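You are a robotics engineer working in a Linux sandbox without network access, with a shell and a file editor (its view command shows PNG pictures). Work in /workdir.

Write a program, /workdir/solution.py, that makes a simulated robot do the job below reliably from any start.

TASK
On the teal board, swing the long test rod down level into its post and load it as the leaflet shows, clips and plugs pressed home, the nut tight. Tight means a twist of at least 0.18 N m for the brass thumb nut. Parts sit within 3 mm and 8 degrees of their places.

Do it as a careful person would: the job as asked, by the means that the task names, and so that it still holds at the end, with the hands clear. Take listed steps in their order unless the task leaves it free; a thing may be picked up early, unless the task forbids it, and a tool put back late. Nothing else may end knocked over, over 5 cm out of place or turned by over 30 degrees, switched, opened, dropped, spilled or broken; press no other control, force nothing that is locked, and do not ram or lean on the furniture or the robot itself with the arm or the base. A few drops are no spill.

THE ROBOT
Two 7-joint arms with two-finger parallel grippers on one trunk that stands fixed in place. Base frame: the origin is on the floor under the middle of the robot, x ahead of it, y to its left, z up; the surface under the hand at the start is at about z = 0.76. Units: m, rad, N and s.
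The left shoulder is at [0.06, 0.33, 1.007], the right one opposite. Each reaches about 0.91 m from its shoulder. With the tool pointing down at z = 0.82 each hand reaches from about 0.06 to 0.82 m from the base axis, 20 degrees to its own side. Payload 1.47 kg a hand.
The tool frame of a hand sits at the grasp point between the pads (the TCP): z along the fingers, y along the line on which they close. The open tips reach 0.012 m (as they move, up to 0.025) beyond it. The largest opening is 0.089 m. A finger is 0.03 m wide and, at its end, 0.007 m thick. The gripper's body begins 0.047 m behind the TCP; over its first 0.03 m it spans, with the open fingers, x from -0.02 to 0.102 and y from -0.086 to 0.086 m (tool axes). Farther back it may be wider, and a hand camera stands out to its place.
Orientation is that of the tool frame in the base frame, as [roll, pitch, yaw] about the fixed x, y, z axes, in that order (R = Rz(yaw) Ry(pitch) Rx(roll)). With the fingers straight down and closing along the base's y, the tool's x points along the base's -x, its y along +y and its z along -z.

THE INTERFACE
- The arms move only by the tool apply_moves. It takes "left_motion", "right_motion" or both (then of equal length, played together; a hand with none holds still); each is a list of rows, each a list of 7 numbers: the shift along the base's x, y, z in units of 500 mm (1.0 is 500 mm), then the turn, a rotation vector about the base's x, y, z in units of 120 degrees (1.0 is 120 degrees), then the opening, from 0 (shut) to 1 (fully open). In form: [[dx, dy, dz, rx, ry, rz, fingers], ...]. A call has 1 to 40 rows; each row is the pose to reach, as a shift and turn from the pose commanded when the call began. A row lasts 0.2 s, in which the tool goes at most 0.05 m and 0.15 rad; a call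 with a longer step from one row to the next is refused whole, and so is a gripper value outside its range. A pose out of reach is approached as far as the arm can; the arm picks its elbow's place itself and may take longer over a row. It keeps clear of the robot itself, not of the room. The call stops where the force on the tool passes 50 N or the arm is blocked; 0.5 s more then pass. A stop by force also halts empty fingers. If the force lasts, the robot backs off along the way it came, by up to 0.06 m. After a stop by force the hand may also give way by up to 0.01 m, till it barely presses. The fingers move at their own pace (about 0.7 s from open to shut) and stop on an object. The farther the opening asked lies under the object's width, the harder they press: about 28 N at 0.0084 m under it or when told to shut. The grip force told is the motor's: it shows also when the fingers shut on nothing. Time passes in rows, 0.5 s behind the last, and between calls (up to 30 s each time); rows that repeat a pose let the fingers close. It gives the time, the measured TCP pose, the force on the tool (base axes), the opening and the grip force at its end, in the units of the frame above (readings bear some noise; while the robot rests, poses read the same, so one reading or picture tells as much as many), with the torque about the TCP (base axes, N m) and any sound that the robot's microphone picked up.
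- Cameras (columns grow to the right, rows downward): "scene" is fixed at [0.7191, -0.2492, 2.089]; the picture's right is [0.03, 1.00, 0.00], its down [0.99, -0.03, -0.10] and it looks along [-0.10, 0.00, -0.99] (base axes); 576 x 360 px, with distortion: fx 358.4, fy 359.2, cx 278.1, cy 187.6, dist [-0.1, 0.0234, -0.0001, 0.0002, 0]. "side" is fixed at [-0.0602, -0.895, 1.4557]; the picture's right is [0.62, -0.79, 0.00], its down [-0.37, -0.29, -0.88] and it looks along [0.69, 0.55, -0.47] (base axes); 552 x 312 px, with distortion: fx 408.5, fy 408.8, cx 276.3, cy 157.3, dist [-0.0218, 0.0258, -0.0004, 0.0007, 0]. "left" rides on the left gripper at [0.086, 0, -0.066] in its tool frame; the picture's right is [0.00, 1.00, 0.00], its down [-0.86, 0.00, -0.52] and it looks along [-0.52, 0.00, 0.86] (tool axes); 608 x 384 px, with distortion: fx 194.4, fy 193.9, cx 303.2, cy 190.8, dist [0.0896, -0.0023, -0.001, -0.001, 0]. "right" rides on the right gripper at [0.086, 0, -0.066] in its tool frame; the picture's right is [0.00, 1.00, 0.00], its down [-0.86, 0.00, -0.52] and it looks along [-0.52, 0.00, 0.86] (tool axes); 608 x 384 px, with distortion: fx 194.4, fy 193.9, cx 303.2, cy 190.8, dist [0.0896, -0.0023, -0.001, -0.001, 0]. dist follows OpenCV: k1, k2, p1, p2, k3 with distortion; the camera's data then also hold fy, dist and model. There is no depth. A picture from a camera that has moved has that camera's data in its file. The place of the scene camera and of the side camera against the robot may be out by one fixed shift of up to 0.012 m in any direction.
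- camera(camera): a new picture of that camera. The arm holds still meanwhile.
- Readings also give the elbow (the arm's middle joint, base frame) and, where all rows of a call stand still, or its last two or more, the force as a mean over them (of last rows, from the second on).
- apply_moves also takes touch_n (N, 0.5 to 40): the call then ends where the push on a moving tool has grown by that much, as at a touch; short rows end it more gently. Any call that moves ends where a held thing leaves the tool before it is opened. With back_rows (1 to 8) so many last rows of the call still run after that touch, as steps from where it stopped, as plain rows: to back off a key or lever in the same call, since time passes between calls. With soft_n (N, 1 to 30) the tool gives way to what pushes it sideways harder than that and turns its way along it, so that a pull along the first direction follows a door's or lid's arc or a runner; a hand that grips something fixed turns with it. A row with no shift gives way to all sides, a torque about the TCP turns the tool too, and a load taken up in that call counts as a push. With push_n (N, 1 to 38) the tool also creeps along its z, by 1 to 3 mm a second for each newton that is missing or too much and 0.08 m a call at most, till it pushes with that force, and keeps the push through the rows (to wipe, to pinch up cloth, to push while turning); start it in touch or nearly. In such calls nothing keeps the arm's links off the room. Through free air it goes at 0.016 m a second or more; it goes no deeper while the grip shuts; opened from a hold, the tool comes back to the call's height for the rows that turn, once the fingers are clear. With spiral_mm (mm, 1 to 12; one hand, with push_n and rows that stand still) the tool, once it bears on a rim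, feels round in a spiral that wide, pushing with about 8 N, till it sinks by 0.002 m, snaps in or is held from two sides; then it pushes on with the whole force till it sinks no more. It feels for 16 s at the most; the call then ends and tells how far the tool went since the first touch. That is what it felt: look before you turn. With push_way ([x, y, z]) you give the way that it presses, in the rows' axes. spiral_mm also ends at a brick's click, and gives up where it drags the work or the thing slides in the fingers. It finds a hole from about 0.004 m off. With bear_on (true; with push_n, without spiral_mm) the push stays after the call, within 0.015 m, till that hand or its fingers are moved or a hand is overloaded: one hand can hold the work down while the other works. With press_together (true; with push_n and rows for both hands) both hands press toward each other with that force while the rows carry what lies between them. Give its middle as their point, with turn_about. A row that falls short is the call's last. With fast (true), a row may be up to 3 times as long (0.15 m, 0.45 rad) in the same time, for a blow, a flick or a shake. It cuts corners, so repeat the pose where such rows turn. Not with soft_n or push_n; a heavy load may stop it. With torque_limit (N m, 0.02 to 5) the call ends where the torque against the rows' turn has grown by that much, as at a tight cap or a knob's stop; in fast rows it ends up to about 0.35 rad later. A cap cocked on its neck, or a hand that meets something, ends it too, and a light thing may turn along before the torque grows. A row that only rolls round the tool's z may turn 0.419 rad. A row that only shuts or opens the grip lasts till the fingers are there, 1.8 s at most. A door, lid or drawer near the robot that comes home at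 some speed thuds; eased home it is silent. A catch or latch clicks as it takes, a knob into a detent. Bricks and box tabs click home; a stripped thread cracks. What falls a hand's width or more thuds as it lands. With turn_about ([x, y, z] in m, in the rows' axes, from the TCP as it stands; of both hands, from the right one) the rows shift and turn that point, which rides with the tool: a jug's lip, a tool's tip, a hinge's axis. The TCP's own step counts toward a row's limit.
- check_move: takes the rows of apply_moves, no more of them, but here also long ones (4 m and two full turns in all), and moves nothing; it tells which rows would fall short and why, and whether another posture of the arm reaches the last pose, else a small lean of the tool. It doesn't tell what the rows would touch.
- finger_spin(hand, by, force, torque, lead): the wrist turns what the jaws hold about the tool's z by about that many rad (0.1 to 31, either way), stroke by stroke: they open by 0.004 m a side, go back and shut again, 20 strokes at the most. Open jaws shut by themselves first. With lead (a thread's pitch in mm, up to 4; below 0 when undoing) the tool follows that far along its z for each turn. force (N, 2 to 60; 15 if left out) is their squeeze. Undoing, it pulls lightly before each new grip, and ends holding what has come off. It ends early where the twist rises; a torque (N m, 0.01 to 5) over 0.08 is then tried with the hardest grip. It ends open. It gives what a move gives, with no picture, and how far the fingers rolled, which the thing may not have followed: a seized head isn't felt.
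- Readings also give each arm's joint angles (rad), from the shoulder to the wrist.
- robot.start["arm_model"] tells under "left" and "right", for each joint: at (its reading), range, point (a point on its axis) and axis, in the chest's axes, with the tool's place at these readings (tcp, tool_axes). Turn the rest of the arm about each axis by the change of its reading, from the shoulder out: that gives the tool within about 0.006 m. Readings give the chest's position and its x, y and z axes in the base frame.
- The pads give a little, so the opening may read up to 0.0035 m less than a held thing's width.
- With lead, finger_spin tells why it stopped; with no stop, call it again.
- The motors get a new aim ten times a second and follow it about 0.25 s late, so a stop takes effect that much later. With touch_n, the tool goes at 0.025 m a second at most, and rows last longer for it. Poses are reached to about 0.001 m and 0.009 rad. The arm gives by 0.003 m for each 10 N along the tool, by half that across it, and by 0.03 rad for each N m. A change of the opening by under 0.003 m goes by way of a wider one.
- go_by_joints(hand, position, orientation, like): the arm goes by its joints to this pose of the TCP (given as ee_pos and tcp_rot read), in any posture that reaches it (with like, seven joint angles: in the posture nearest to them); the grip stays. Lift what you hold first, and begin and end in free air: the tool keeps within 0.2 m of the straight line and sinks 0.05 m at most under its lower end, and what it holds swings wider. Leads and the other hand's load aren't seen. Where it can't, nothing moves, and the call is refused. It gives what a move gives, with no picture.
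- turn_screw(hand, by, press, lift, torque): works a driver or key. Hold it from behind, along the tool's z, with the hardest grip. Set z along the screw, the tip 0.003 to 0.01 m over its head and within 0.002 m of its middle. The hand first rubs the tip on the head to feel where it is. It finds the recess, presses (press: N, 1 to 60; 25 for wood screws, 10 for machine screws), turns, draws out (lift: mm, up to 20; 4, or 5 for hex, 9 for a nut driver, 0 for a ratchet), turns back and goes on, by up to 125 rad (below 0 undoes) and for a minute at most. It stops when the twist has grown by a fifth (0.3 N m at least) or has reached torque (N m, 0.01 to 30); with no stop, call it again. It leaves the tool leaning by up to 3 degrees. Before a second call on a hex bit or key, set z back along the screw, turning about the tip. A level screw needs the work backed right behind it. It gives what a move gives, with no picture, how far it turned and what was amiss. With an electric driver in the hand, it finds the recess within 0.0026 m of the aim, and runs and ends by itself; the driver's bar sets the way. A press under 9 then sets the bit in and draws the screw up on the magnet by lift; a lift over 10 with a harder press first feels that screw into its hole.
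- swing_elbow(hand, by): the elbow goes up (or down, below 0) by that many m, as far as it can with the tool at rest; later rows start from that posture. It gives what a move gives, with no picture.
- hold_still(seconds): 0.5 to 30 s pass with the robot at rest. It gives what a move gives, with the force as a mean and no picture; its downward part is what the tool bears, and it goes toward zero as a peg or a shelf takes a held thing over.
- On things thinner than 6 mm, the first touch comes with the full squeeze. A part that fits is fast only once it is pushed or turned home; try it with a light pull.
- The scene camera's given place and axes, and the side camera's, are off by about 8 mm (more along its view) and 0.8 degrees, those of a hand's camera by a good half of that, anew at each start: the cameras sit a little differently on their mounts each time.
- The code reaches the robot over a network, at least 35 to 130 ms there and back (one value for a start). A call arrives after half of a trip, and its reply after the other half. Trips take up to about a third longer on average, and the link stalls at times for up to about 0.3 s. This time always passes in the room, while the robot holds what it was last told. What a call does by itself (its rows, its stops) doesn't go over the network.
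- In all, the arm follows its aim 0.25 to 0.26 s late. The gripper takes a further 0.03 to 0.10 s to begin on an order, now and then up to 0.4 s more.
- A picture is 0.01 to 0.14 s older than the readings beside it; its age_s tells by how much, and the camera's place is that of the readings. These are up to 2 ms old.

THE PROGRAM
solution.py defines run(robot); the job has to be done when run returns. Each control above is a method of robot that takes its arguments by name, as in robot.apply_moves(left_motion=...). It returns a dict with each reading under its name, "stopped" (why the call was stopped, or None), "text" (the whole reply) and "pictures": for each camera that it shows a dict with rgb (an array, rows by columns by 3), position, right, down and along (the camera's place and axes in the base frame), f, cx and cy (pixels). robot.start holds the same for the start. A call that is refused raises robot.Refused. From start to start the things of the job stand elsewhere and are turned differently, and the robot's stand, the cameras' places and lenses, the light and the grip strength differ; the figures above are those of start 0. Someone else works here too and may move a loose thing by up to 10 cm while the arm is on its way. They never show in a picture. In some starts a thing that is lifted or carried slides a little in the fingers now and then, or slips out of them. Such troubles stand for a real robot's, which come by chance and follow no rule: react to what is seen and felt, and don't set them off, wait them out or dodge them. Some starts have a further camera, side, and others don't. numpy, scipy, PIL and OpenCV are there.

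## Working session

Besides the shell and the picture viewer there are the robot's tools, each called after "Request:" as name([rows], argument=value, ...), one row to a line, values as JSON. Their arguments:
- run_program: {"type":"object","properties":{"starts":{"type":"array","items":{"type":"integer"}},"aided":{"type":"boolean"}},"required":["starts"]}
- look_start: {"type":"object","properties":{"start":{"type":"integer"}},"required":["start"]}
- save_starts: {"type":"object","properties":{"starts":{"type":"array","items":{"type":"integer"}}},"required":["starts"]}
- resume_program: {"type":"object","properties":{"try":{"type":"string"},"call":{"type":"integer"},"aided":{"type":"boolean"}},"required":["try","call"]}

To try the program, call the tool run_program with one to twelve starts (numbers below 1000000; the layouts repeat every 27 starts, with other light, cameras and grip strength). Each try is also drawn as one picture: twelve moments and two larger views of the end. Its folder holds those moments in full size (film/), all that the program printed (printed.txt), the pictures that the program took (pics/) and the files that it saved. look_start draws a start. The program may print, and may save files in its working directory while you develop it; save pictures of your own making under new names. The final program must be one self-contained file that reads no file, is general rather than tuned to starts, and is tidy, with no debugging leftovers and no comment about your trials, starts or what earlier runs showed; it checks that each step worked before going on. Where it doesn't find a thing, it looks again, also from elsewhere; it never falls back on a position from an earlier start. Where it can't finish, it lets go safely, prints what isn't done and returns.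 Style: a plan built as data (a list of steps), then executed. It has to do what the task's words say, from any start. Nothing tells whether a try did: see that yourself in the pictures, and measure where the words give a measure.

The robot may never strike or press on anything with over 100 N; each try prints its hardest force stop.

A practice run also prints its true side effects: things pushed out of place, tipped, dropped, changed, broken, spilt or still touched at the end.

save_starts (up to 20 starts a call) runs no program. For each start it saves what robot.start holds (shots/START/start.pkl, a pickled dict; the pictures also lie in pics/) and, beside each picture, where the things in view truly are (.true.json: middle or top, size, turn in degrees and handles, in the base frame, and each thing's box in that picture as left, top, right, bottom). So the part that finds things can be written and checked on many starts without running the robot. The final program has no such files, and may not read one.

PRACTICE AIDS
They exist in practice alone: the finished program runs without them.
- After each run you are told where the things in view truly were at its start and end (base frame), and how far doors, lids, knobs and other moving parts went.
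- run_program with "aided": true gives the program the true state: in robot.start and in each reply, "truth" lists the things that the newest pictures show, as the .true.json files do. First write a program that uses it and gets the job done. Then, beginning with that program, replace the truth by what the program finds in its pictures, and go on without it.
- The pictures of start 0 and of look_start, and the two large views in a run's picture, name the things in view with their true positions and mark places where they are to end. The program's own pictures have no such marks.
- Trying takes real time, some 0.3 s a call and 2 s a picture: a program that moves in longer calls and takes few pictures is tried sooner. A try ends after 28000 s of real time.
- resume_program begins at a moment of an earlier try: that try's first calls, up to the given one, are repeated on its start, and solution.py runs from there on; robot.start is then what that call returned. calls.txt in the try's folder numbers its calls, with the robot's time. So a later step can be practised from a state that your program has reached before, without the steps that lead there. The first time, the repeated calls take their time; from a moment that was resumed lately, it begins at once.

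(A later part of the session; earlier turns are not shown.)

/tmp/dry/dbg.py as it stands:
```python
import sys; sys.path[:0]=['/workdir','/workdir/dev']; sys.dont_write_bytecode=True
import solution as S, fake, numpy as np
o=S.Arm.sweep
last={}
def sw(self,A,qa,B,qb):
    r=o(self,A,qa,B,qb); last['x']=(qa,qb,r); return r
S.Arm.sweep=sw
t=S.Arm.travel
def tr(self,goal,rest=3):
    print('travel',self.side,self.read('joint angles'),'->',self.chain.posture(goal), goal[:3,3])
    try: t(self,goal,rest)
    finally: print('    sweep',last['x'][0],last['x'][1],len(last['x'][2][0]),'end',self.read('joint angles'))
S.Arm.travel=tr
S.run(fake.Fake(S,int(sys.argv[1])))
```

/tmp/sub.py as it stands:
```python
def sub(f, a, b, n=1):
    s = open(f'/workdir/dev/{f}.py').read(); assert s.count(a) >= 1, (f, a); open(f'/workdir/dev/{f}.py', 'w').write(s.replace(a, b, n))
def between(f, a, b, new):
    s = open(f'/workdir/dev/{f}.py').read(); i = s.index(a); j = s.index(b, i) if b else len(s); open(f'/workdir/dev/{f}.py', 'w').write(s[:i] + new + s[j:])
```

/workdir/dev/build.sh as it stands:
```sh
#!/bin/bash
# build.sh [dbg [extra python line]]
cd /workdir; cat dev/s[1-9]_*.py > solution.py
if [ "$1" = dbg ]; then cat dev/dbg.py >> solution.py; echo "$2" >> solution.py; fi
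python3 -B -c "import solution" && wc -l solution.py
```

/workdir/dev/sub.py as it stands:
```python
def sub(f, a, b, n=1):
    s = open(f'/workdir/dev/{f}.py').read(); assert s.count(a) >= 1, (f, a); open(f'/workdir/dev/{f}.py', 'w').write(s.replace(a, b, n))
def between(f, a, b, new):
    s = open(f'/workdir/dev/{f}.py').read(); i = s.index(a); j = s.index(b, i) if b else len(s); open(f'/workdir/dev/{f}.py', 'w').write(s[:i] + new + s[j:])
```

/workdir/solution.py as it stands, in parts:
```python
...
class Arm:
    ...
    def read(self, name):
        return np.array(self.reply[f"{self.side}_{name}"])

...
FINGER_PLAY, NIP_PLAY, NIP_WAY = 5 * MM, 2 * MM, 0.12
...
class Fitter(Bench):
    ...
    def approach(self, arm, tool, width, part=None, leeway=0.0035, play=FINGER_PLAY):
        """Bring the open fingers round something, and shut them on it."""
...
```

```bash
cd /workdir; cat dev/s9_work.py
```

```text
# ---------------------------------------------------------------- doing the work

class Fitter(Bench):
    """The steps of the job. Each looks first at how things stand, so any of them can be tried again."""

    def is_home(self, part, T, above=0.0):
        """Whether a part is in its place, or no more than a given height straight above it."""
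        home = self.board @ part.seat
        distance, angle = part.differ(T, shifted(home, Z * np.clip(T[2, 3] - home[2, 3], -0.002, above)))
        return distance < 0.0025 and angle < (12 if above else 7)

    def back_off(self, arm, opening, way):
        arm.fingers(opening)
        arm.hold = None
        arm.straight(shifted(arm.tool, 0.04 * way), rest=2, touch_n=15)

    def confirm(self, arm, part):
        """Make sure that a part still lies where it was found."""
        picture = self.picture(arm, part)
        T = sharpen([picture], part, self.places[part], (0.001,) * 3 + (0.02,) * 3)
        if picture.sees(apply(T, part.shape.hull)).mean() > 0.4 and shown(picture, part, T) < 0.4:
            raise Trouble(f"the {part.name} is no longer where it was")

    def approach(self, arm, tool, width, part=None, leeway=0.0035, play=FINGER_PLAY):
        """Bring the open fingers round something, and shut them on it."""
        self.park(self.other(arm))
        arm.prepare(width + 2 * play)
        arm.travel(tool @ pose([0, 0, -0.05]))
        try:
            if part:
                self.confirm(arm, part)
            arm.settle(tool @ pose([0, 0, -0.05]), 0.5 * MM)
            if arm.straight(tool, rest=3, touch_n=4) is None:
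                arm.settle(tool)
            if part:
                self.confirm(arm, part)
            if apart(arm.tool, tool)[0] > 0.003:
                arm.failures.append(tool)
                raise Trouble("something is in the fingers' way")
            arm.fingers(0)
            if not -leeway < arm.opening - width < 0.0035:
                arm.failures.append(tool)
                raise Trouble(f"the fingers shut to {arm.opening / MM:.0f} mm instead of {width / MM:.0f}")
        except Trouble:
            self.back_off(arm, width + 2 * play, -tool[:3, 2])
            raise

    def pick(self, part, arm, grasp):
        self.approach(arm, self.places[part] @ grasp.tool, grasp.width, part, 0.7 * grasp.width if grasp.rough else 0.0035)
        start, planned = self.places.pop(part), inverse(grasp.tool) @ pose(grasp.tool[:3, 3])
        miss = offset(planned, inverse(arm.tool) @ start @ pose(grasp.tool[:3, 3]))
        T = nudged(planned, miss * [1, 0, 1, 0, 1, 0]) @ pose(-grasp.tool[:3, 3])
        arm.hold = Hold(part, T, arm.opening if grasp.rough else grasp.width, grasp.rough)
        self.rise(arm, 0.022 + part.entry * (part.differ(start, self.board @ part.seat)[0] < part.entry), 0.005)
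        self.check_hold(arm)

    def draw_out(self, part):
        """Nip an end of a part that lies too cramped for any grip, draw it straight out, and put it down in the open."""
        arm, nip = plan_nip(self.arms, part, self.places[part], self.boxes(part))
        tool = self.places[part] @ nip.tool
        self.approach(arm, tool, nip.width, part, nip.width - 0.0015, NIP_PLAY)
        del self.places[part]
        arm.hold = Hold(part, inverse(nip.tool), arm.opening, True)
        arm.straight(tool @ pose(-NIP_WAY * Z), step=0.005, rest=2, touch_n=10)
        self.put_aside(arm)

    def rise(self, arm, most, step):
        """Go straight up, as far as there is room."""
        hand, boxes = arm.tool @ hand_boxes(arm.opening), self.boxes()
        least = min(MM, gaps(hand, boxes).min())
        heights = np.arange(0.006, most + MM, 0.004)
        heights = itertools.takewhile(lambda h: gaps(shifted(hand, h * Z), boxes).min() >= least, heights)
        arm.straight(shifted(arm.tool, max(heights, default=0.004) * Z), step=step, rest=2)

    def still_held(self, arm):
        """Raise if the part has left the fingers and must lie below, or has slid and may hang from its very top."""
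        hold = arm.hold
        if arm.emptied:
            below, arm.hold = resting(hold.part, self.board, (arm.tool @ hold.T)[None])[0], None
            arm.fingers(hold.width)
            self.rise(arm, 0.07, 0.02)
            self.places[hold.part] = below
            raise Trouble(f"the {hold.part.name} slipped out of the fingers")
        if arm.lost_grip:
            top, tips = apply(arm.tool @ hold.T, hold.part.shape.hull)[:, 2].max(), apply(arm.tool, tip_reach(0) * Z)[2]
            drop = max(0.0, top - tips)
            arm.hold = Hold(hold.part, inverse(arm.tool) @ shifted(arm.tool @ hold.T, -drop * Z), arm.opening, True)
            self.rise(arm, drop, 0.01)
            raise Trouble(f"the {hold.part.name} has slid in the fingers")

    def carry(self, arm, tool):
        """Take the held part to a tool pose, slowly and low over the board, so that it could not fall far."""
        try:
            arm.travel(tool, preferred=functools.partial(low_route, arm, self.board))
        finally:
            self.still_held(arm)

    def check_hold(self, arm):
        """See how the part sits between the pads now; returns how far it is from where it was thought to be."""
        self.still_held(arm)
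        if arm.hold.rough:
            return 0.0
        part, picture = arm.hold.part, self.picture(arm)
        expected = picture.carrier @ arm.hold.T
        T = fit_in_hand(picture, part, expected)
        if shown(picture, part, T) < 0.4:
            return 0.0
        arm.hold.T = inverse(picture.carrier) @ T
        return np.linalg.norm(apply(T, part.shape.hull) - apply(expected, part.shape.hull), axis=1).max()

    def hover(self, arm, goal, height):
        """Bring the held part to a height above a goal pose; returns the tool's pose for the goal itself."""
        for _ in range(4):
            tool = goal @ inverse(arm.hold.T)
            above = shifted(tool, height * Z)
            distance, angle = apart(arm.tool, above)
            if distance > 0.006 or angle > 6:
                if gaps(shifted(tool, (arm.hold.part.proud + 0.004) * Z) @ hand_boxes(arm.opening), self.boxes()).min() < 0:
                    raise Trouble(f"the {arm.hold.part.name} sits badly in the fingers")
                self.carry(arm, above)
            arm.settle(above)
            if self.check_hold(arm) < 0.0015:
                tool = goal @ inverse(arm.hold.T)
                arm.settle(shifted(tool, height * Z))
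                return tool
        raise Trouble(f"the {arm.hold.part.name} does not stay put in the fingers")

    def lower(self, arm, depth):
        """Go straight down to a height, or till the touch."""
        arm.straight(shifted(arm.tool, Z * (depth - arm.tool[2, 3])), step=0.005, rest=2, touch_n=3)
        self.still_held(arm)

    def let_go(self, arm):
        """Open the fingers, and take them up along their pads."""
        part, T, closing = arm.hold.part, arm.tool @ arm.hold.T, arm.tool[:3, 1]
        self.back_off(arm, arm.opening + 2 * FINGER_PLAY, unit(Z - closing[2] * closing))
        self.places[part] = T

    def set_down(self, arm, goal):
        self.lower(arm, self.hover(arm, goal, 0.02 if arm.hold.rough else 0.012)[2, 3] - 0.003)
        self.let_go(arm)

    def put_aside(self, arm):
        """Put down what a hand holds, however it sits in the fingers."""
        self.still_held(arm)
        part, boxes = arm.hold.part, self.boxes()
        turns = part.rests + [pose(R=(arm.tool @ arm.hold.T)[:3, :3])]
        stops = [(3.0 * (T is turns[-1]), stop) for spot in free_spots(self.board, boxes) for T in turns
                 for stop in alike(part, put_down(part, self.board, spot, [T]))]
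        tools = [(cost, shifted(stop, 0.012 * Z) @ inverse(arm.hold.T)) for cost, stop in stops]
        options = [(cost + lean_cost(tool[2, 2]), [tool]) for cost, tool in tools]
        self.carry(arm, choose([arm], options, arm.hold.width, boxes)[1][0])
        self.release(arm)

    def release(self, arm):
        """Lower the held part till it touches, and leave it there."""
        part = arm.hold.part
        self.lower(arm, TABLE)
        self.let_go(arm)
        self.places[part] = resting(part, self.board, self.places[part][None])[0]

    def insert(self, arm, goal):
        """Put the held part into its place, feeling for the way in, and press it as far home as this grip allows.

        Returns whether it was heard to snap in.
        """
        part, clicks = arm.hold.part, arm.clicks
        for aside in (0.0, 0.004, -0.004):
            tool = self.hover(arm, shifted(goal, -part.proud * Z), part.entry + 0.007)
            if aside:
                arm.settle(shifted(arm.tool, aside * unit(np.cross(tool[:3, 1], Z))))
            self.lower(arm, tool[2, 3] + part.proud - 0.002)
            if arm.tool[2, 3] - tool[2, 3] > part.proud + 0.0025 and arm.clicks == clicks:
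                arm.push(12, spiral_mm=4)
                self.still_held(arm)
            if arm.tool[2, 3] - tool[2, 3] < max(part.proud + 0.003, part.entry / 2) or arm.clicks > clicks:
                break
            arm.straight(shifted(arm.tool, Z * (tool[2, 3] + part.entry + 0.007 - arm.tool[2, 3])), rest=2)
        else:
            raise Trouble(f"the {part.name} does not go in")
        if part.push and not part.proud:
            arm.push(part.push, 1.6)
        self.let_go(arm)
        return arm.clicks > clicks

    def seen_in_seat(self, arm, part, heights):
        """Whether a picture from where the hand is shows a part in its place, or at one of these heights above it."""
        picture = self.picture(arm, part)
        T = in_seat([picture], part, self.board, heights)
        if shown(picture, part, T) < 0.6:
            return False
        self.places[part] = T
        return True

    def press(self, part):
        """Press a part home from above with shut fingers."""
        top = apply(self.board @ part.seat, [0, 0, part.shape.hull[:, 2].max()])
        options = [((lean / 15) ** 2, [pose(top + 0.012 * Z) @ attitude(yaw, lean) @ pose([0, 0, -tip_reach(0)])])
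                   for yaw in range(0, 360, 15) for lean in (0, 8, -8, 16, -16)]
        arm, (tool,) = choose(self.arms, options, 0.0, self.boxes(part), 0.0)
        self.park(self.other(arm))
        arm.prepare(0.0)
        arm.travel(shifted(tool, 0.01 * Z))
        clicks = arm.clicks
        arm.straight(shifted(tool, -0.014 * Z), step=0.005, rest=2, touch_n=4)
        arm.push(part.push, 4.0)
        tips = apply(arm.tool, [[x, 0, tip_reach(0)] for x in (-0.01, 0.01)])
        arm.straight(shifted(arm.tool, 0.04 * Z), rest=2)
        if arm.clicks == clicks and abs(tips[:, 2].min() - top[2]) > 0.002:
            raise Trouble(f"the {part.name} is not pressed home")
        if not self.seen_in_seat(arm, part, [0.0]) and not self.is_home(part, self.find(part)):
            raise Trouble(f"the {part.name} has not stayed in its place")

    def fit(self, part):
        """Bring a part to its place, by way of fresh grips where one won't do, and see that it is home."""
        play, snapped = (part.entry - 0.003 if part.push or part.proud else 0.0), False
        for _ in range(7):
            if self.is_home(part, self.find(part), play):
                break
            carry, direct = plan_move(self.arms, part, self.places[part], self.board, self.boxes(part))
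            if carry is None:
                self.draw_out(part)
                continue
            self.pick(part, carry.arm, carry.grasp)
            if not direct:
                self.set_down(carry.arm, carry.goal)
                continue
            snapped = self.insert(carry.arm, carry.goal)
            if self.seen_in_seat(carry.arm, part, [0.0] if snapped else np.arange(0, play + MM, MM)):
                break
        else:
            raise Trouble(f"the {part.name} is not in its place")
        if part.push and (part.proud or not snapped):
            self.press(part)

    def see_rod(self):
        tip = apply(self.rod(self.rod_angle), [0, 0.27, 0])
        for distance in (0.13, 0.25):
            angle = self.measure_rod(self.look(ROD_END, tip, distance, lambda yaws, ways: 6 * (1 + ways[:, 0])))
            if angle is not None:
                self.rod_angle = angle
                return angle
        raise Trouble("the rod's end is not in view")

    def lead_rod(self, start):
        """Take the rod beyond the post, lead it down its arc and press it in; or, if no arm can, lead it most of the way."""
        def tools(grip, first, last, count):
            return [self.rod(angle) @ grip for angle in np.linspace(first, last, count)]
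        options = [(2 * lean_cost(grip[2, 2]) + 3 * bool(end), tools(grip, start, end, 6)) for grip, end in rod_grips(start)]
        arm, chosen = choose(self.arms, options, ROD_WIDTH, self.boxes(ROD_END))
        grip = inverse(self.rod(start)) @ chosen[0]
        self.approach(arm, chosen[0], ROD_WIDTH)
        stopped = arm.follow(tools(grip, start, min(start, OVER_POST), 24), rest=2, soft_n=15)
        if not stopped and np.allclose(chosen[-1], self.rod(0) @ grip):
            arm.follow(tools(grip, min(start, OVER_POST), -0.8, 10), rest=2, touch_n=8)
            if apart(arm.tool, chosen[-1])[0] < 0.012:
                arm.push(10, 1.6)
        self.rod_angle = min(np.arange(0, 60, 0.5), key=lambda angle: apart(self.rod(angle) @ grip, arm.tool)[0])
        self.back_off(arm, ROD_WIDTH + 2 * FINGER_PLAY, -arm.tool[:3, 2])

    def swing_rod(self):
        angle = self.see_rod()
        for _ in range(3):
            self.lead_rod(angle)
            angle = self.see_rod()
            if abs(angle) <= 0.5:
                self.rod_angle = 0.0
                return
        raise Trouble("the rod is not level in its post")

    def resists(self, arm, torque):
        """Whether the thing between the open fingers bears this twist when they turn it on with their hardest grip."""
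        opening, back = arm.order, np.outer(np.arange(1, 9) / 10, np.r_[0, 0, 0, Z])
        arm.rows(back[[3, 7, 7]])
        arm.fingers(0)
        stopped = arm.rows(-back, torque_limit=torque)
        arm.fingers(opening)
        return "torque" in (stopped or "")

    def tighten_nut(self):
        """Take the nut squarely from above and run it down the pin till it is tight."""
        if not self.is_home(NUT, self.places.get(NUT, np.eye(4)), NUT.entry - 0.003):
            self.fit(NUT)
        width = NUT.holds[0][1] * MM
        lowest = apply(self.board @ NUT.seat, Z * (0.0055 + tip_reach(width)))
        first = lowest + Z * np.clip(self.places[NUT][2, 3] - NUT.seat[2, 3], 0, NUT.proud)
        options = [(0.0, [pose(first) @ attitude(yaw)]) for yaw in range(0, 360, 15)]
        arm, (tool,) = choose(self.arms, options, width, self.boxes(NUT))
        self.approach(arm, tool, width)
        arm.push(6)
        arm.order, tight = width + 2 * FINGER_PLAY, 0
        for _ in range(7):
            angle = 8 if tight else 20
            arm.reply = self.robot.finger_spin(hand=arm.side, by=angle, force=15, torque=NUT_TORQUE, lead=NUT_PITCH)
            arm.straight(pose([*lowest[:2], max(lowest[2], arm.tool[2, 3])], arm.tool[:3, :3]), rest=2)
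            tight = tight + 1 if self.resists(arm, TIGHT) else 0
            if tight == 2:
                break
        self.back_off(arm, arm.order, Z)
        self.places[NUT] = self.board @ NUT.seat
        if not self.is_home(NUT, self.find(NUT)) or tight < 2:
            raise Trouble("the nut is not tight on the weights")

    def clear_hands(self):
        for arm in self.arms:
            if arm.hold:
                with contextlib.suppress(Trouble):
                    self.put_aside(arm)
            if arm.hold:
                self.release(arm)

    def withdraw(self):
        for arm in sorted(self.arms, key=lambda arm: arm.tool[2, 3]):
            self.park(arm)


NUT_TORQUE, TIGHT, NUT_PITCH = 0.3, 0.21, 1.25
TRIES = 10
PLAN = [("find the board and the parts", Fitter.survey),
        ("press the rest post into its socket", Fitter.fit, POST),
        ("swing the rod down into the post", Fitter.swing_rod),
        ("clip the bubble level onto the rod", Fitter.fit, LEVEL),
        ("clip the saddle onto the rod's end", Fitter.fit, SADDLE),
        ("put the large weight on the saddle", Fitter.fit, LARGE),
        ("put the medium weight on it", Fitter.fit, MEDIUM),
        ("put the small weight on it", Fitter.fit, SMALL),
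        ("put the thumb nut on the pin", Fitter.fit, NUT),
        ("tighten the thumb nut", Fitter.tighten_nut),
        ("press the power plug into its socket", Fitter.fit, PLUG),
        ("take the hands clear", Fitter.withdraw)]


def attempt(fitter, title, step, *arguments):
    """Try a step till it works, putting down whatever is held after each failure; returns whether it did work."""
    setbacks = (Trouble, fitter.robot.Refused, ValueError)
    for _ in range(TRIES):
        try:
            step(fitter, *arguments)
            print("done:", title)
            return True
        except setbacks as trouble:
            print(f"trouble ({title}): {trouble}")
            with contextlib.suppress(*setbacks):
                fitter.clear_hands()
    return False


def run(robot):
    fitter = Fitter(robot)
    for i, step in enumerate(PLAN):
        if not attempt(fitter, *step):
            print("NOT DONE:", "; ".join(title for title, *_ in PLAN[i:-1]) or step[0])
            if fitter.board is not None:
                attempt(fitter, *PLAN[-1])
            return
```

```bash
cd /workdir; wc -l dev/s[1-9]_*.py; grep -n "def confirm" -A32 dev/s[1-9]_*.py; awk 'length>128' dev/s[1-9]_*.py
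```

```text
   138 dev/s1_geo.py
   330 dev/s2_arm.py
   278 dev/s3_vis.py
    46 dev/s4_models.py
    75 dev/s5_parts.py
   278 dev/s6_find.py
   297 dev/s7_eyes.py
   363 dev/s8_grasp.py
   357 dev/s9_work.py
  2162 total
dev/s9_work.py:19:    def confirm(self, arm, part):
dev/s9_work.py-20-        """Make sure that a part still lies where it was found."""
dev/s9_work.py-21-        picture = self.picture(arm, part)
dev/s9_work.py-22-        T = sharpen([picture], part, self.places[part], (0.001,) * 3 + (0.02,) * 3)
dev/s9_work.py-23-        if picture.sees(apply(T, part.shape.hull)).mean() > 0.4 and shown(picture, part, T) < 0.4:
dev/s9_work.py-24-            raise Trouble(f"the {part.name} is no longer where it was")
dev/s9_work.py-25-
dev/s9_work.py-26-    def approach(self, arm, tool, width, part=None, leeway=0.0035, play=FINGER_PLAY):
dev/s9_work.py-27-        """Bring the open fingers round something, and shut them on it."""
dev/s9_work.py-28-        self.park(self.other(arm))
dev/s9_work.py-29-        arm.prepare(width + 2 * play)
dev/s9_work.py-30-        arm.travel(tool @ pose([0, 0, -0.05]))
dev/s9_work.py-31-        try:
dev/s9_work.py-32-            if part:
dev/s9_work.py-33-                self.confirm(arm, part)
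dev/s9_work.py-34-            arm.settle(tool @ pose([0, 0, -0.05]), 0.5 * MM)
dev/s9_work.py-35-            if arm.straight(tool, rest=3, touch_n=4) is None:
dev/s9_work.py-36-                arm.settle(tool)
dev/s9_work.py-37-            if part:
dev/s9_work.py-38-                self.confirm(arm, part)
dev/s9_work.py-39-            if apart(arm.tool, tool)[0] > 0.003:
dev/s9_work.py-40-                arm.failures.append(tool)
dev/s9_work.py-41-                raise Trouble("something is in the fingers' way")
dev/s9_work.py-42-            arm.fingers(0)
dev/s9_work.py-43-            if not -leeway < arm.opening - width < 0.0035:
dev/s9_work.py-44-                arm.failures.append(tool)
dev/s9_work.py-45-                raise Trouble(f"the fingers shut to {arm.opening / MM:.0f} mm instead of {width / MM:.0f}")
dev/s9_work.py-46-        except Trouble:
dev/s9_work.py-47-            self.back_off(arm, width + 2 * play, -tool[:3, 2])
dev/s9_work.py-48-            raise
dev/s9_work.py-49-
dev/s9_work.py-50-    def pick(self, part, arm, grasp):
dev/s9_work.py-51-        self.approach(arm, self.places[part] @ grasp.tool, grasp.width, part, 0.7 * grasp.width if grasp.rough else 0.0035)
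```

```bash
cd /workdir; python3 - <<'E'
exec(open('/workdir/dev/sub.py').read())
sub('s9_work',"self.approach(arm, tool, nip.width, part, nip.width - 0.0015, NIP_PLAY)","self.approach(arm, tool, nip.width, leeway=nip.width - 0.0015, play=NIP_PLAY)")
E
dev/build.sh; cp solution.py dev/sol_040.py; python3 -m pyflakes solution.py 2>&1 | head; grep -n "open(\|print(\|debug\|truth" solution.py
```

```text
2162 solution.py
python3.13: No module named pyflakes
2146:            print("done:", title)
2149:            print(f"trouble ({title}): {trouble}")
2159:            print("NOT DONE:", "; ".join(title for title, *_ in PLAN[i:-1]) or step[0])
```

Request:
run_program(starts=[253,254,255,256,257,258,259,260,261,381])

```text
start 253: the program ran to its end; ended at 1067 s after 423 calls; force stops 0; side effects: none; picture: runs/040_start253/film.png
truly, at the start (base frame, m): large test weight middle [0.647, 0.232, 0.778], turned -17.0 degrees; medium test weight middle [0.446, -0.101, 0.777], turned -82.0 degrees; small test weight middle [0.443, 0.274, 0.777], turned -153.0 degrees; forked rest post middle [0.575, -0.29, 0.814], turned -90.0 degrees; weight saddle middle [0.577, 0.289, 0.807], turned 32.0 degrees; brass thumb nut middle [0.415, 0.042, 0.779], turned -109.0 degrees; clip-on bubble level middle [0.661, -0.338, 0.786], turned 46.0 degrees; power link plug middle [0.387, -0.022, 0.778], turned 73.0 degrees; long test rod middle [0.565, -0.08, 0.977], turned to 54.8 degrees (shut 0.0, open 55.0); torque stand middle [0.58, -0.03, 0.882], turned -90.0 degrees; torque test kit board middle [0.545, -0.03, 0.775], turned -90.0 degrees
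truly, at the end (base frame, m): large test weight middle [0.565, 0.115, 0.879], turned -91.0 degrees; medium test weight middle [0.566, 0.115, 0.891], turned 175.0 degrees; small test weight middle [0.565, 0.115, 0.901], turned 170.0 degrees; forked rest post middle [0.565, 0.045, 0.82], turned -90.0 degrees; weight saddle middle [0.565, 0.115, 0.884], turned -90.0 degrees; brass thumb nut middle [0.565, 0.115, 0.913], turned -107.0 degrees; clip-on bubble level middle [0.565, -0.025, 0.868], turned 89.0 degrees; power link plug middle [0.525, -0.196, 0.798], turned -89.0 degrees
truly, parts that move: long test rod turns from 0 (shut) to 55 (open) degrees: 54.8 at the start, -0.1 to 54.8 on the way, -0.1 at the end; red motor switch turns from -12 (shut) to 12 (open) degrees: 12 at the start, 12 to 12 on the way, 12 at the end; yellow pointer turns from 0 (shut) to 140 (open) degrees: 97 at the start, 97 to 97 on the way, 97 at the end
done: find the board and the parts
done: press the rest post into its socket
done: swing the rod down into the post
done: clip the bubble level onto the rod
done: clip the saddle onto the rod's end
done: put the large weight on the saddle
done: put the medium weight on it
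trouble (put the small weight on it): the small weight is no longer where it was
done: put the small weight on it
done: put the thumb nut on the pin
done: tighten the thumb nut
done: press the power plug into its socket
done: take the hands clear

start 254: the program ran to its end; ended at 1235 s after 486 calls; force stops 0; side effects: none; picture: runs/040_start254/film.png
truly, at the start (base frame, m): large test weight middle [0.441, -0.076, 0.778], turned 155.0 degrees; medium test weight middle [0.527, 0.295, 0.765], turned 65.0 degrees; small test weight middle [0.39, -0.192, 0.765], turned -57.0 degrees; forked rest post middle [0.575, -0.34, 0.814], turned -90.0 degrees; weight saddle middle [0.508, 0.162, 0.807], turned -85.0 degrees; brass thumb nut middle [0.407, 0.141, 0.779], turned 25.0 degrees; clip-on bubble level middle [0.479, -0.443, 0.768], turned -3.0 degrees; power link plug middle [0.601, -0.434, 0.778], turned 1.0 degrees; long test rod middle [0.565, -0.13, 0.977], turned to 54.8 degrees (shut 0.0, open 55.0); torque test kit board middle [0.545, -0.08, 0.775], turned -90.0 degrees; torque stand middle [0.58, -0.08, 0.882], turned -90.0 degrees
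truly, at the end (base frame, m): large test weight middle [0.566, 0.065, 0.879], turned 24.0 degrees; medium test weight middle [0.566, 0.065, 0.891], turned -60.0 degrees; small test weight middle [0.566, 0.065, 0.901], turned 92.0 degrees; forked rest post middle [0.565, -0.005, 0.82], turned 90.0 degrees; weight saddle middle [0.565, 0.065, 0.884], turned -90.0 degrees; brass thumb nut middle [0.565, 0.065, 0.913], turned -155.0 degrees; clip-on bubble level middle [0.565, -0.075, 0.868], turned 90.0 degrees; power link plug middle [0.525, -0.246, 0.799], turned 92.0 degrees
truly, parts that move: long test rod turns from 0 (shut) to 55 (open) degrees: 54.8 at the start, -0.1 to 54.8 on the way, -0.1 at the end; red motor switch turns from -12 (shut) to 12 (open) degrees: 12 at the start, 12 to 12 on the way, 12 at the end; yellow pointer turns from 0 (shut) to 140 (open) degrees: 97 at the start, 97 to 97 on the way, 97 at the end
done: find the board and the parts
done: press the rest post into its socket
done: swing the rod down into the post
done: clip the bubble level onto the rod
done: clip the saddle onto the rod's end
done: put the large weight on the saddle
done: put the medium weight on it
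done: put the small weight on it
done: put the thumb nut on the pin
done: tighten the thumb nut
done: press the power plug into its socket
done: take the hands clear

start 255: the program ran to its end; ended at 1121 s after 447 calls; force stops 0; side effects: none; picture: runs/040_start255/film.png
truly, at the start (base frame, m): large test weight middle [0.493, 0.345, 0.766], turned 166.0 degrees; medium test weight middle [0.621, 0.252, 0.777], turned -133.0 degrees; small test weight middle [0.35, -0.245, 0.774], turned 103.0 degrees; forked rest post middle [0.525, -0.29, 0.814], turned -90.0 degrees; weight saddle middle [0.373, 0.246, 0.807], turned -2.0 degrees; brass thumb nut middle [0.395, -0.007, 0.779], turned 86.0 degrees; clip-on bubble level middle [0.411, 0.094, 0.786], turned -94.0 degrees; power link plug middle [0.504, -0.39, 0.778], turned 154.0 degrees; long test rod middle [0.515, -0.08, 0.977], turned to 54.8 degrees (shut 0.0, open 55.0); torque stand middle [0.53, -0.03, 0.882], turned -90.0 degrees; torque test kit board middle [0.495, -0.03, 0.775], turned -90.0 degrees; red motor switch middle [0.688, -0.26, 0.878], turned to 12.0 degrees (shut -12.0, open 12.0); black switch box middle [0.688, -0.26, 0.865], turned -90.0 degrees; red battery lead middle [0.743, -0.1, 0.88]
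truly, at the end (base frame, m): large test weight middle [0.516, 0.115, 0.879], turned 65.0 degrees; medium test weight middle [0.516, 0.116, 0.891], turned 69.0 degrees; small test weight middle [0.516, 0.115, 0.901], turned 45.0 degrees; forked rest post middle [0.515, 0.045, 0.82], turned -90.0 degrees; weight saddle middle [0.515, 0.115, 0.884], turned -90.0 degrees; brass thumb nut middle [0.515, 0.115, 0.913], turned -8.0 degrees; clip-on bubble level middle [0.515, -0.025, 0.868], turned 90.0 degrees; power link plug middle [0.475, -0.194, 0.798], turned -91.0 degrees
truly, parts that move: long test rod turns from 0 (shut) to 55 (open) degrees: 54.8 at the start, -0.1 to 54.8 on the way, -0.1 at the end; red motor switch turns from -12 (shut) to 12 (open) degrees: 12 at the start, 12 to 12 on the way, 12 at the end; yellow pointer turns from 0 (shut) to 140 (open) degrees: 97 at the start, 97 to 97 on the way, 97 at the end
done: find the board and the parts
done: press the rest post into its socket
done: swing the rod down into the post
done: clip the bubble level onto the rod
done: clip the saddle onto the rod's end
done: put the large weight on the saddle
done: put the medium weight on it
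done: put the small weight on it
done: put the thumb nut on the pin
done: tighten the thumb nut
done: press the power plug into its socket
done: take the hands clear

start 256: the program ran to its end; ended at 1133 s after 467 calls; force stops 0; side effects: none; picture: runs/040_start256/film.png
truly, at the start (base frame, m): large test weight middle [0.614, 0.189, 0.778], turned -14.0 degrees; medium test weight middle [0.357, 0.093, 0.777], turned -133.0 degrees; small test weight middle [0.438, 0.166, 0.777], turned 37.0 degrees; forked rest post middle [0.525, -0.34, 0.814], turned -90.0 degrees; weight saddle middle [0.436, 0.277, 0.795], turned 96.0 degrees; brass thumb nut middle [0.346, -0.137, 0.772], turned -180.0 degrees; clip-on bubble level middle [0.518, -0.405, 0.786], turned 116.0 degrees; power link plug middle [0.387, -0.215, 0.778], turned -57.0 degrees; long test rod middle [0.515, -0.13, 0.977], turned to 54.8 degrees (shut 0.0, open 55.0); torque stand middle [0.53, -0.08, 0.882], turned -90.0 degrees; torque test kit board middle [0.495, -0.08, 0.775], turned -90.0 degrees
truly, at the end (base frame, m): large test weight middle [0.516, 0.065, 0.879], turned -39.0 degrees; medium test weight middle [0.516, 0.064, 0.891], turned -31.0 degrees; small test weight middle [0.515, 0.065, 0.901], turned -28.0 degrees; forked rest post middle [0.515, -0.005, 0.82], turned 90.0 degrees; weight saddle middle [0.515, 0.065, 0.884], turned -90.0 degrees; brass thumb nut middle [0.515, 0.065, 0.913], turned -55.0 degrees; clip-on bubble level middle [0.515, -0.075, 0.868], turned -90.0 degrees; power link plug middle [0.475, -0.246, 0.798], turned 89.0 degrees
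truly, parts that move: long test rod turns from 0 (shut) to 55 (open) degrees: 54.8 at the start, -0.1 to 54.8 on the way, -0.1 at the end; red motor switch turns from -12 (shut) to 12 (open) degrees: 12 at the start, 12 to 12 on the way, 12 at the end; yellow pointer turns from 0 (shut) to 140 (open) degrees: 97 at the start, 97 to 97 on the way, 97 at the end
done: find the board and the parts
done: press the rest post into its socket
done: swing the rod down into the post
done: clip the bubble level onto the rod
done: clip the saddle onto the rod's end
done: put the large weight on the saddle
done: put the medium weight on it
done: put the small weight on it
done: put the thumb nut on the pin
done: tighten the thumb nut
done: press the power plug into its socket
done: take the hands clear

start 257: the program ran to its end; ended at 270 s after 118 calls; force stops 0; side effects: none; picture: runs/040_start257/film.png
truly, at the start (base frame, m): large test weight middle [0.521, 0.314, 0.778], turned -48.0 degrees; medium test weight middle [0.421, 0.307, 0.777], turned -25.0 degrees; small test weight middle [0.411, 0.122, 0.777], turned -131.0 degrees; forked rest post middle [0.575, -0.24, 0.814], turned -90.0 degrees; weight saddle middle [0.674, 0.327, 0.807], turned -95.0 degrees; brass thumb nut middle [0.394, -0.288, 0.773], turned 90.0 degrees; clip-on bubble level middle [0.42, 0.058, 0.786], turned 36.0 degrees; power link plug middle [0.512, -0.313, 0.778], turned 32.0 degrees; long test rod middle [0.565, -0.03, 0.977], turned to 54.8 degrees (shut 0.0, open 55.0); torque stand middle [0.58, 0.02, 0.882], turned -90.0 degrees; torque test leaflet middle [0.822, 0.329, 0.893], turned -87.0 degrees
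truly, at the end (base frame, m): large test weight middle [0.521, 0.314, 0.778], turned -49.0 degrees; medium test weight middle [0.421, 0.307, 0.777], turned -25.0 degrees; small test weight middle [0.411, 0.122, 0.777], turned -132.0 degrees; forked rest post middle [0.565, 0.095, 0.82], turned -90.0 degrees; weight saddle middle [0.674, 0.327, 0.807], turned -95.0 degrees; brass thumb nut middle [0.394, -0.288, 0.773], turned 90.0 degrees; clip-on bubble level middle [0.42, 0.058, 0.786], turned 36.0 degrees; power link plug middle [0.512, -0.313, 0.778], turned 32.0 degrees
truly, parts that move: long test rod turns from 0 (shut) to 55 (open) degrees: 54.8 at the start, 7.1 to 54.8 on the way, 7.1 at the end; red motor switch turns from -12 (shut) to 12 (open) degrees: 12 at the start, 12 to 12 on the way, 12 at the end; yellow pointer turns from 0 (shut) to 140 (open) degrees: 97 at the start, 97 to 97 on the way, 97 at the end
done: find the board and the parts
done: press the rest post into its socket
trouble (swing the rod down into the post): no arm can get there
trouble (swing the rod down into the post): no arm can get there
trouble (swing the rod down into the post): no arm can get there
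trouble (swing the rod down into the post): no arm can get there
trouble (swing the rod down into the post): no arm can get there
trouble (swing the rod down into the post): no arm can get there
trouble (swing the rod down into the post): no arm can get there
trouble (swing the rod down into the post): no arm can get there
trouble (swing the rod down into the post): no arm can get there
trouble (swing the rod down into the post): no arm can get there
NOT DONE: swing the rod down into the post; clip the bubble level onto the rod; clip the saddle onto the rod's end; put the large weight on the saddle; put the medium weight on it; put the small weight on it; put the thumb nut on the pin; tighten the thumb nut; press the power plug into its socket
done: take the hands clear

start 258: the program ran to its end; ended at 1231 s after 510 calls; force stops 0; side effects: none; picture: runs/040_start258/film.png
truly, at the start (base frame, m): large test weight middle [0.342, 0.283, 0.778], turned 35.0 degrees; medium test weight middle [0.363, 0.182, 0.777], turned 19.0 degrees; small test weight middle [0.325, 0.101, 0.777], turned 6.0 degrees; forked rest post middle [0.475, -0.29, 0.814], turned -90.0 degrees; weight saddle middle [0.408, 0.368, 0.771], turned 0.0 degrees; brass thumb nut middle [0.311, -0.163, 0.779], turned 64.0 degrees; clip-on bubble level middle [0.359, 0.026, 0.786], turned -3.0 degrees; power link plug middle [0.333, -0.288, 0.778], turned -115.0 degrees; long test rod middle [0.465, -0.08, 0.977], turned to 54.8 degrees (shut 0.0, open 55.0); torque stand middle [0.48, -0.03, 0.882], turned -90.0 degrees; torque test kit board middle [0.445, -0.03, 0.775], turned -90.0 degrees
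truly, at the end (base frame, m): large test weight middle [0.465, 0.114, 0.879], turned -51.0 degrees; medium test weight middle [0.466, 0.115, 0.891], turned 135.0 degrees; small test weight middle [0.466, 0.115, 0.901], turned -105.0 degrees; forked rest post middle [0.465, 0.045, 0.82], turned 90.0 degrees; weight saddle middle [0.465, 0.115, 0.884], turned -90.0 degrees; brass thumb nut middle [0.465, 0.115, 0.913], turned 24.0 degrees; clip-on bubble level middle [0.465, -0.025, 0.868], turned -90.0 degrees; power link plug middle [0.425, -0.196, 0.798], turned 90.0 degrees
truly, parts that move: long test rod turns from 0 (shut) to 55 (open) degrees: 54.8 at the start, -0.1 to 54.8 on the way, -0.1 at the end; red motor switch turns from -12 (shut) to 12 (open) degrees: 12 at the start, 12 to 12 on the way, 12 at the end; yellow pointer turns from 0 (shut) to 140 (open) degrees: 97 at the start, 97 to 97 on the way, 97 at the end
done: find the board and the parts
done: press the rest post into its socket
done: swing the rod down into the post
done: clip the bubble level onto the rod
done: clip the saddle onto the rod's end
done: put the large weight on the saddle
done: put the medium weight on it
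done: put the small weight on it
done: put the thumb nut on the pin
done: tighten the thumb nut
done: press the power plug into its socket
done: take the hands clear

start 259: the program ran to its end; ended at 1335 s after 523 calls; force stops 0; side effects: none; picture: runs/040_start259/film.png
truly, at the start (base frame, m): large test weight middle [0.406, 0.101, 0.778], turned -91.0 degrees; medium test weight middle [0.345, 0.077, 0.773], turned 82.0 degrees; small test weight middle [0.35, -0.271, 0.774], turned -167.0 degrees; forked rest post middle [0.525, -0.39, 0.814], turned -90.0 degrees; weight saddle middle [0.62, 0.146, 0.807], turned -28.0 degrees; brass thumb nut middle [0.42, -0.131, 0.779], turned -30.0 degrees; clip-on bubble level middle [0.674, -0.145, 0.782], turned -166.0 degrees; power link plug middle [0.613, -0.419, 0.778], turned -108.0 degrees; long test rod middle [0.515, -0.18, 0.977], turned to 54.8 degrees (shut 0.0, open 55.0); torque stand middle [0.53, -0.13, 0.882], turned -90.0 degrees; torque test kit board middle [0.495, -0.13, 0.775], turned -90.0 degrees; red motor switch middle [0.688, -0.361, 0.878], turned to 12.0 degrees (shut -12.0, open 12.0)
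truly, at the end (base frame, m): large test weight middle [0.515, 0.016, 0.879], turned -38.0 degrees; medium test weight middle [0.515, 0.014, 0.891], turned 113.0 degrees; small test weight middle [0.515, 0.014, 0.901], turned -76.0 degrees; forked rest post middle [0.515, -0.055, 0.82], turned 90.0 degrees; weight saddle middle [0.515, 0.015, 0.884], turned -90.0 degrees; brass thumb nut middle [0.515, 0.015, 0.913], turned -57.0 degrees; clip-on bubble level middle [0.515, -0.125, 0.868], turned 90.0 degrees; power link plug middle [0.475, -0.296, 0.799], turned 92.0 degrees
truly, parts that move: long test rod turns from 0 (shut) to 55 (open) degrees: 54.8 at the start, -0.1 to 54.8 on the way, -0.1 at the end; red motor switch turns from -12 (shut) to 12 (open) degrees: 12 at the start, 12 to 12 on the way, 12 at the end; yellow pointer turns from 0 (shut) to 140 (open) degrees: 97 at the start, 97 to 97 on the way, 97 at the end
done: find the board and the parts
done: press the rest post into its socket
done: swing the rod down into the post
done: clip the bubble level onto the rod
done: clip the saddle onto the rod's end
done: put the large weight on the saddle
done: put the medium weight on it
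done: put the small weight on it
done: put the thumb nut on the pin
done: tighten the thumb nut
done: press the power plug into its socket
done: take the hands clear

start 260: the program ran to its end; ended at 1889 s after 677 calls; force stops 0; side effects: none; picture: runs/040_start260/film.png
truly, at the start (base frame, m): large test weight middle [0.571, 0.226, 0.778], turned 148.0 degrees; medium test weight middle [0.665, 0.198, 0.777], turned -71.0 degrees; small test weight middle [0.406, -0.058, 0.777], turned 59.0 degrees; forked rest post middle [0.575, -0.34, 0.814], turned -90.0 degrees; weight saddle middle [0.5, 0.305, 0.771], turned 169.0 degrees; brass thumb nut middle [0.385, -0.121, 0.767], turned 152.0 degrees; clip-on bubble level middle [0.445, -0.34, 0.786], turned 93.0 degrees; power link plug middle [0.614, -0.303, 0.778], turned -143.0 degrees; long test rod middle [0.565, -0.13, 0.977], turned to 54.8 degrees (shut 0.0, open 55.0); torque stand middle [0.58, -0.08, 0.882], turned -90.0 degrees; torque test kit board middle [0.545, -0.08, 0.775], turned -90.0 degrees
truly, at the end (base frame, m): large test weight middle [0.571, 0.226, 0.778], turned 148.0 degrees; medium test weight middle [0.665, 0.198, 0.777], turned -71.0 degrees; small test weight middle [0.406, -0.058, 0.777], turned 59.0 degrees; forked rest post middle [0.575, -0.34, 0.814], turned -89.0 degrees; weight saddle middle [0.5, 0.305, 0.771], turned 169.0 degrees; brass thumb nut middle [0.385, -0.121, 0.767], turned 152.0 degrees; clip-on bubble level middle [0.445, -0.34, 0.786], turned 93.0 degrees; power link plug middle [0.614, -0.303, 0.778], turned -143.0 degrees
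truly, parts that move: long test rod turns from 0 (shut) to 55 (open) degrees: 54.8 at the start, 54.6 to 54.8 on the way, 54.6 at the end; red motor switch turns from -12 (shut) to 12 (open) degrees: 12 at the start, 12 to 12 on the way, 12 at the end; yellow pointer turns from 0 (shut) to 140 (open) degrees: 97 at the start, 97 to 97 on the way, 97 at the end
done: find the board and the parts
trouble (press the rest post into its socket): the rest post is nowhere to be seen
trouble (press the rest post into its socket): the rest post is nowhere to be seen
trouble (press the rest post into its socket): the rest post is nowhere to be seen
trouble (press the rest post into its socket): the rest post is nowhere to be seen
trouble (press the rest post into its socket): the rest post is nowhere to be seen
trouble (press the rest post into its socket): the rest post is nowhere to be seen
trouble (press the rest post into its socket): the rest post is nowhere to be seen
trouble (press the rest post into its socket): the rest post is nowhere to be seen
trouble (press the rest post into its socket): the rest post is nowhere to be seen
trouble (press the rest post into its socket): the rest post is nowhere to be seen
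NOT DONE: press the rest post into its socket; swing the rod down into the post; clip the bubble level onto the rod; clip the saddle onto the rod's end; put the large weight on the saddle; put the medium weight on it; put the small weight on it; put the thumb nut on the pin; tighten the thumb nut; press the power plug into its socket
done: take the hands clear

start 261: the program ran to its end; ended at 1401 s after 571 calls; force stops 0; side effects: none; picture: runs/040_start261/film.png
truly, at the start (base frame, m): large test weight middle [0.452, 0.16, 0.778], turned 56.0 degrees; medium test weight middle [0.628, 0.388, 0.765], turned 83.0 degrees; small test weight middle [0.398, -0.009, 0.773], turned -30.0 degrees; forked rest post middle [0.575, -0.24, 0.814], turned -90.0 degrees; weight saddle middle [0.424, 0.29, 0.807], turned 19.0 degrees; brass thumb nut middle [0.45, 0.084, 0.779], turned -104.0 degrees; clip-on bubble level middle [0.52, -0.258, 0.786], turned 176.0 degrees; power link plug middle [0.616, -0.222, 0.778], turned 129.0 degrees; long test rod middle [0.565, -0.03, 0.977], turned to 54.8 degrees (shut 0.0, open 55.0); torque stand middle [0.58, 0.02, 0.882], turned -90.0 degrees; torque test kit board middle [0.545, 0.02, 0.775], turned -90.0 degrees; red motor switch middle [0.738, -0.21, 0.878], turned to 12.0 degrees (shut -12.0, open 12.0); black switch box middle [0.738, -0.21, 0.865], turned -90.0 degrees
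truly, at the end (base frame, m): large test weight middle [0.565, 0.166, 0.879], turned 169.0 degrees; medium test weight middle [0.565, 0.166, 0.891], turned 135.0 degrees; small test weight middle [0.565, 0.166, 0.901], turned -45.0 degrees; forked rest post middle [0.565, 0.095, 0.82], turned 90.0 degrees; weight saddle middle [0.565, 0.165, 0.884], turned 90.0 degrees; brass thumb nut middle [0.565, 0.165, 0.913], turned 149.0 degrees; clip-on bubble level middle [0.565, 0.025, 0.868], turned -90.0 degrees; power link plug middle [0.525, -0.145, 0.798], turned 90.0 degrees
truly, parts that move: long test rod turns from 0 (shut) to 55 (open) degrees: 54.8 at the start, -0.1 to 54.8 on the way, -0.1 at the end; red motor switch turns from -12 (shut) to 12 (open) degrees: 12 at the start, 12 to 12 on the way, 12 at the end; yellow pointer turns from 0 (shut) to 140 (open) degrees: 97 at the start, 97 to 97 on the way, 97 at the end
done: find the board and the parts
trouble (press the rest post into its socket): the rest post slipped out of the fingers
trouble (press the rest post into its socket): the rest post slipped out of the fingers
done: press the rest post into its socket
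done: swing the rod down into the post
done: clip the bubble level onto the rod
trouble (clip the saddle onto the rod's end): the weight saddle has slid in the fingers
done: clip the saddle onto the rod's end
done: put the large weight on the saddle
done: put the medium weight on it
done: put the small weight on it
done: put the thumb nut on the pin
done: tighten the thumb nut
done: press the power plug into its socket
done: take the hands clear

start 381: the program ran to its end; ended at 1442 s after 612 calls; force stops 0; side effects: none; picture: runs/040_start381/film.png
truly, at the start (base frame, m): large test weight middle [0.451, 0.316, 0.778], turned -99.0 degrees; medium test weight middle [0.292, 0.244, 0.772], turned 30.0 degrees; small test weight middle [0.335, 0.333, 0.777], turned -71.0 degrees; forked rest post middle [0.475, -0.24, 0.814], turned -90.0 degrees; weight saddle middle [0.319, 0.037, 0.807], turned 128.0 degrees; brass thumb nut middle [0.334, -0.319, 0.772], turned 179.0 degrees; clip-on bubble level middle [0.287, -0.213, 0.774], turned 90.0 degrees; power link plug middle [0.587, -0.12, 0.779], turned 124.0 degrees; long test rod middle [0.465, -0.03, 0.977], turned to 54.8 degrees (shut 0.0, open 55.0); torque stand middle [0.48, 0.02, 0.882], turned -90.0 degrees; torque test kit board middle [0.445, 0.02, 0.775], turned -90.0 degrees
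truly, at the end (base frame, m): large test weight middle [0.465, 0.165, 0.879], turned -56.0 degrees; medium test weight middle [0.465, 0.164, 0.891], turned -23.0 degrees; small test weight middle [0.465, 0.164, 0.901], turned -91.0 degrees; forked rest post middle [0.465, 0.095, 0.82], turned -90.0 degrees; weight saddle middle [0.465, 0.165, 0.884], turned 90.0 degrees; brass thumb nut middle [0.465, 0.165, 0.913], turned -60.0 degrees; clip-on bubble level middle [0.465, 0.025, 0.868], turned 90.0 degrees; power link plug middle [0.425, -0.146, 0.798], turned 89.0 degrees
truly, parts that move: long test rod turns from 0 (shut) to 55 (open) degrees: 54.8 at the start, -0.1 to 54.8 on the way, -0.1 at the end; red motor switch turns from -12 (shut) to 12 (open) degrees: 12 at the start, 12 to 12 on the way, 12 at the end; yellow pointer turns from 0 (shut) to 140 (open) degrees: 97 at the start, 97 to 97 on the way, 97 at the end
done: find the board and the parts
done: press the rest post into its socket
done: swing the rod down into the post
done: clip the bubble level onto the rod
done: clip the saddle onto the rod's end
trouble (put the large weight on the saddle): the large weight slipped out of the fingers
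done: put the large weight on the saddle
trouble (put the medium weight on it): the medium weight slipped out of the fingers
trouble (put the medium weight on it): the medium weight slipped out of the fingers
done: put the medium weight on it
done: put the small weight on it
trouble (put the thumb nut on the pin): the thumb nut slipped out of the fingers
done: put the thumb nut on the pin
done: tighten the thumb nut
done: press the power plug into its socket
done: take the hands clear
```

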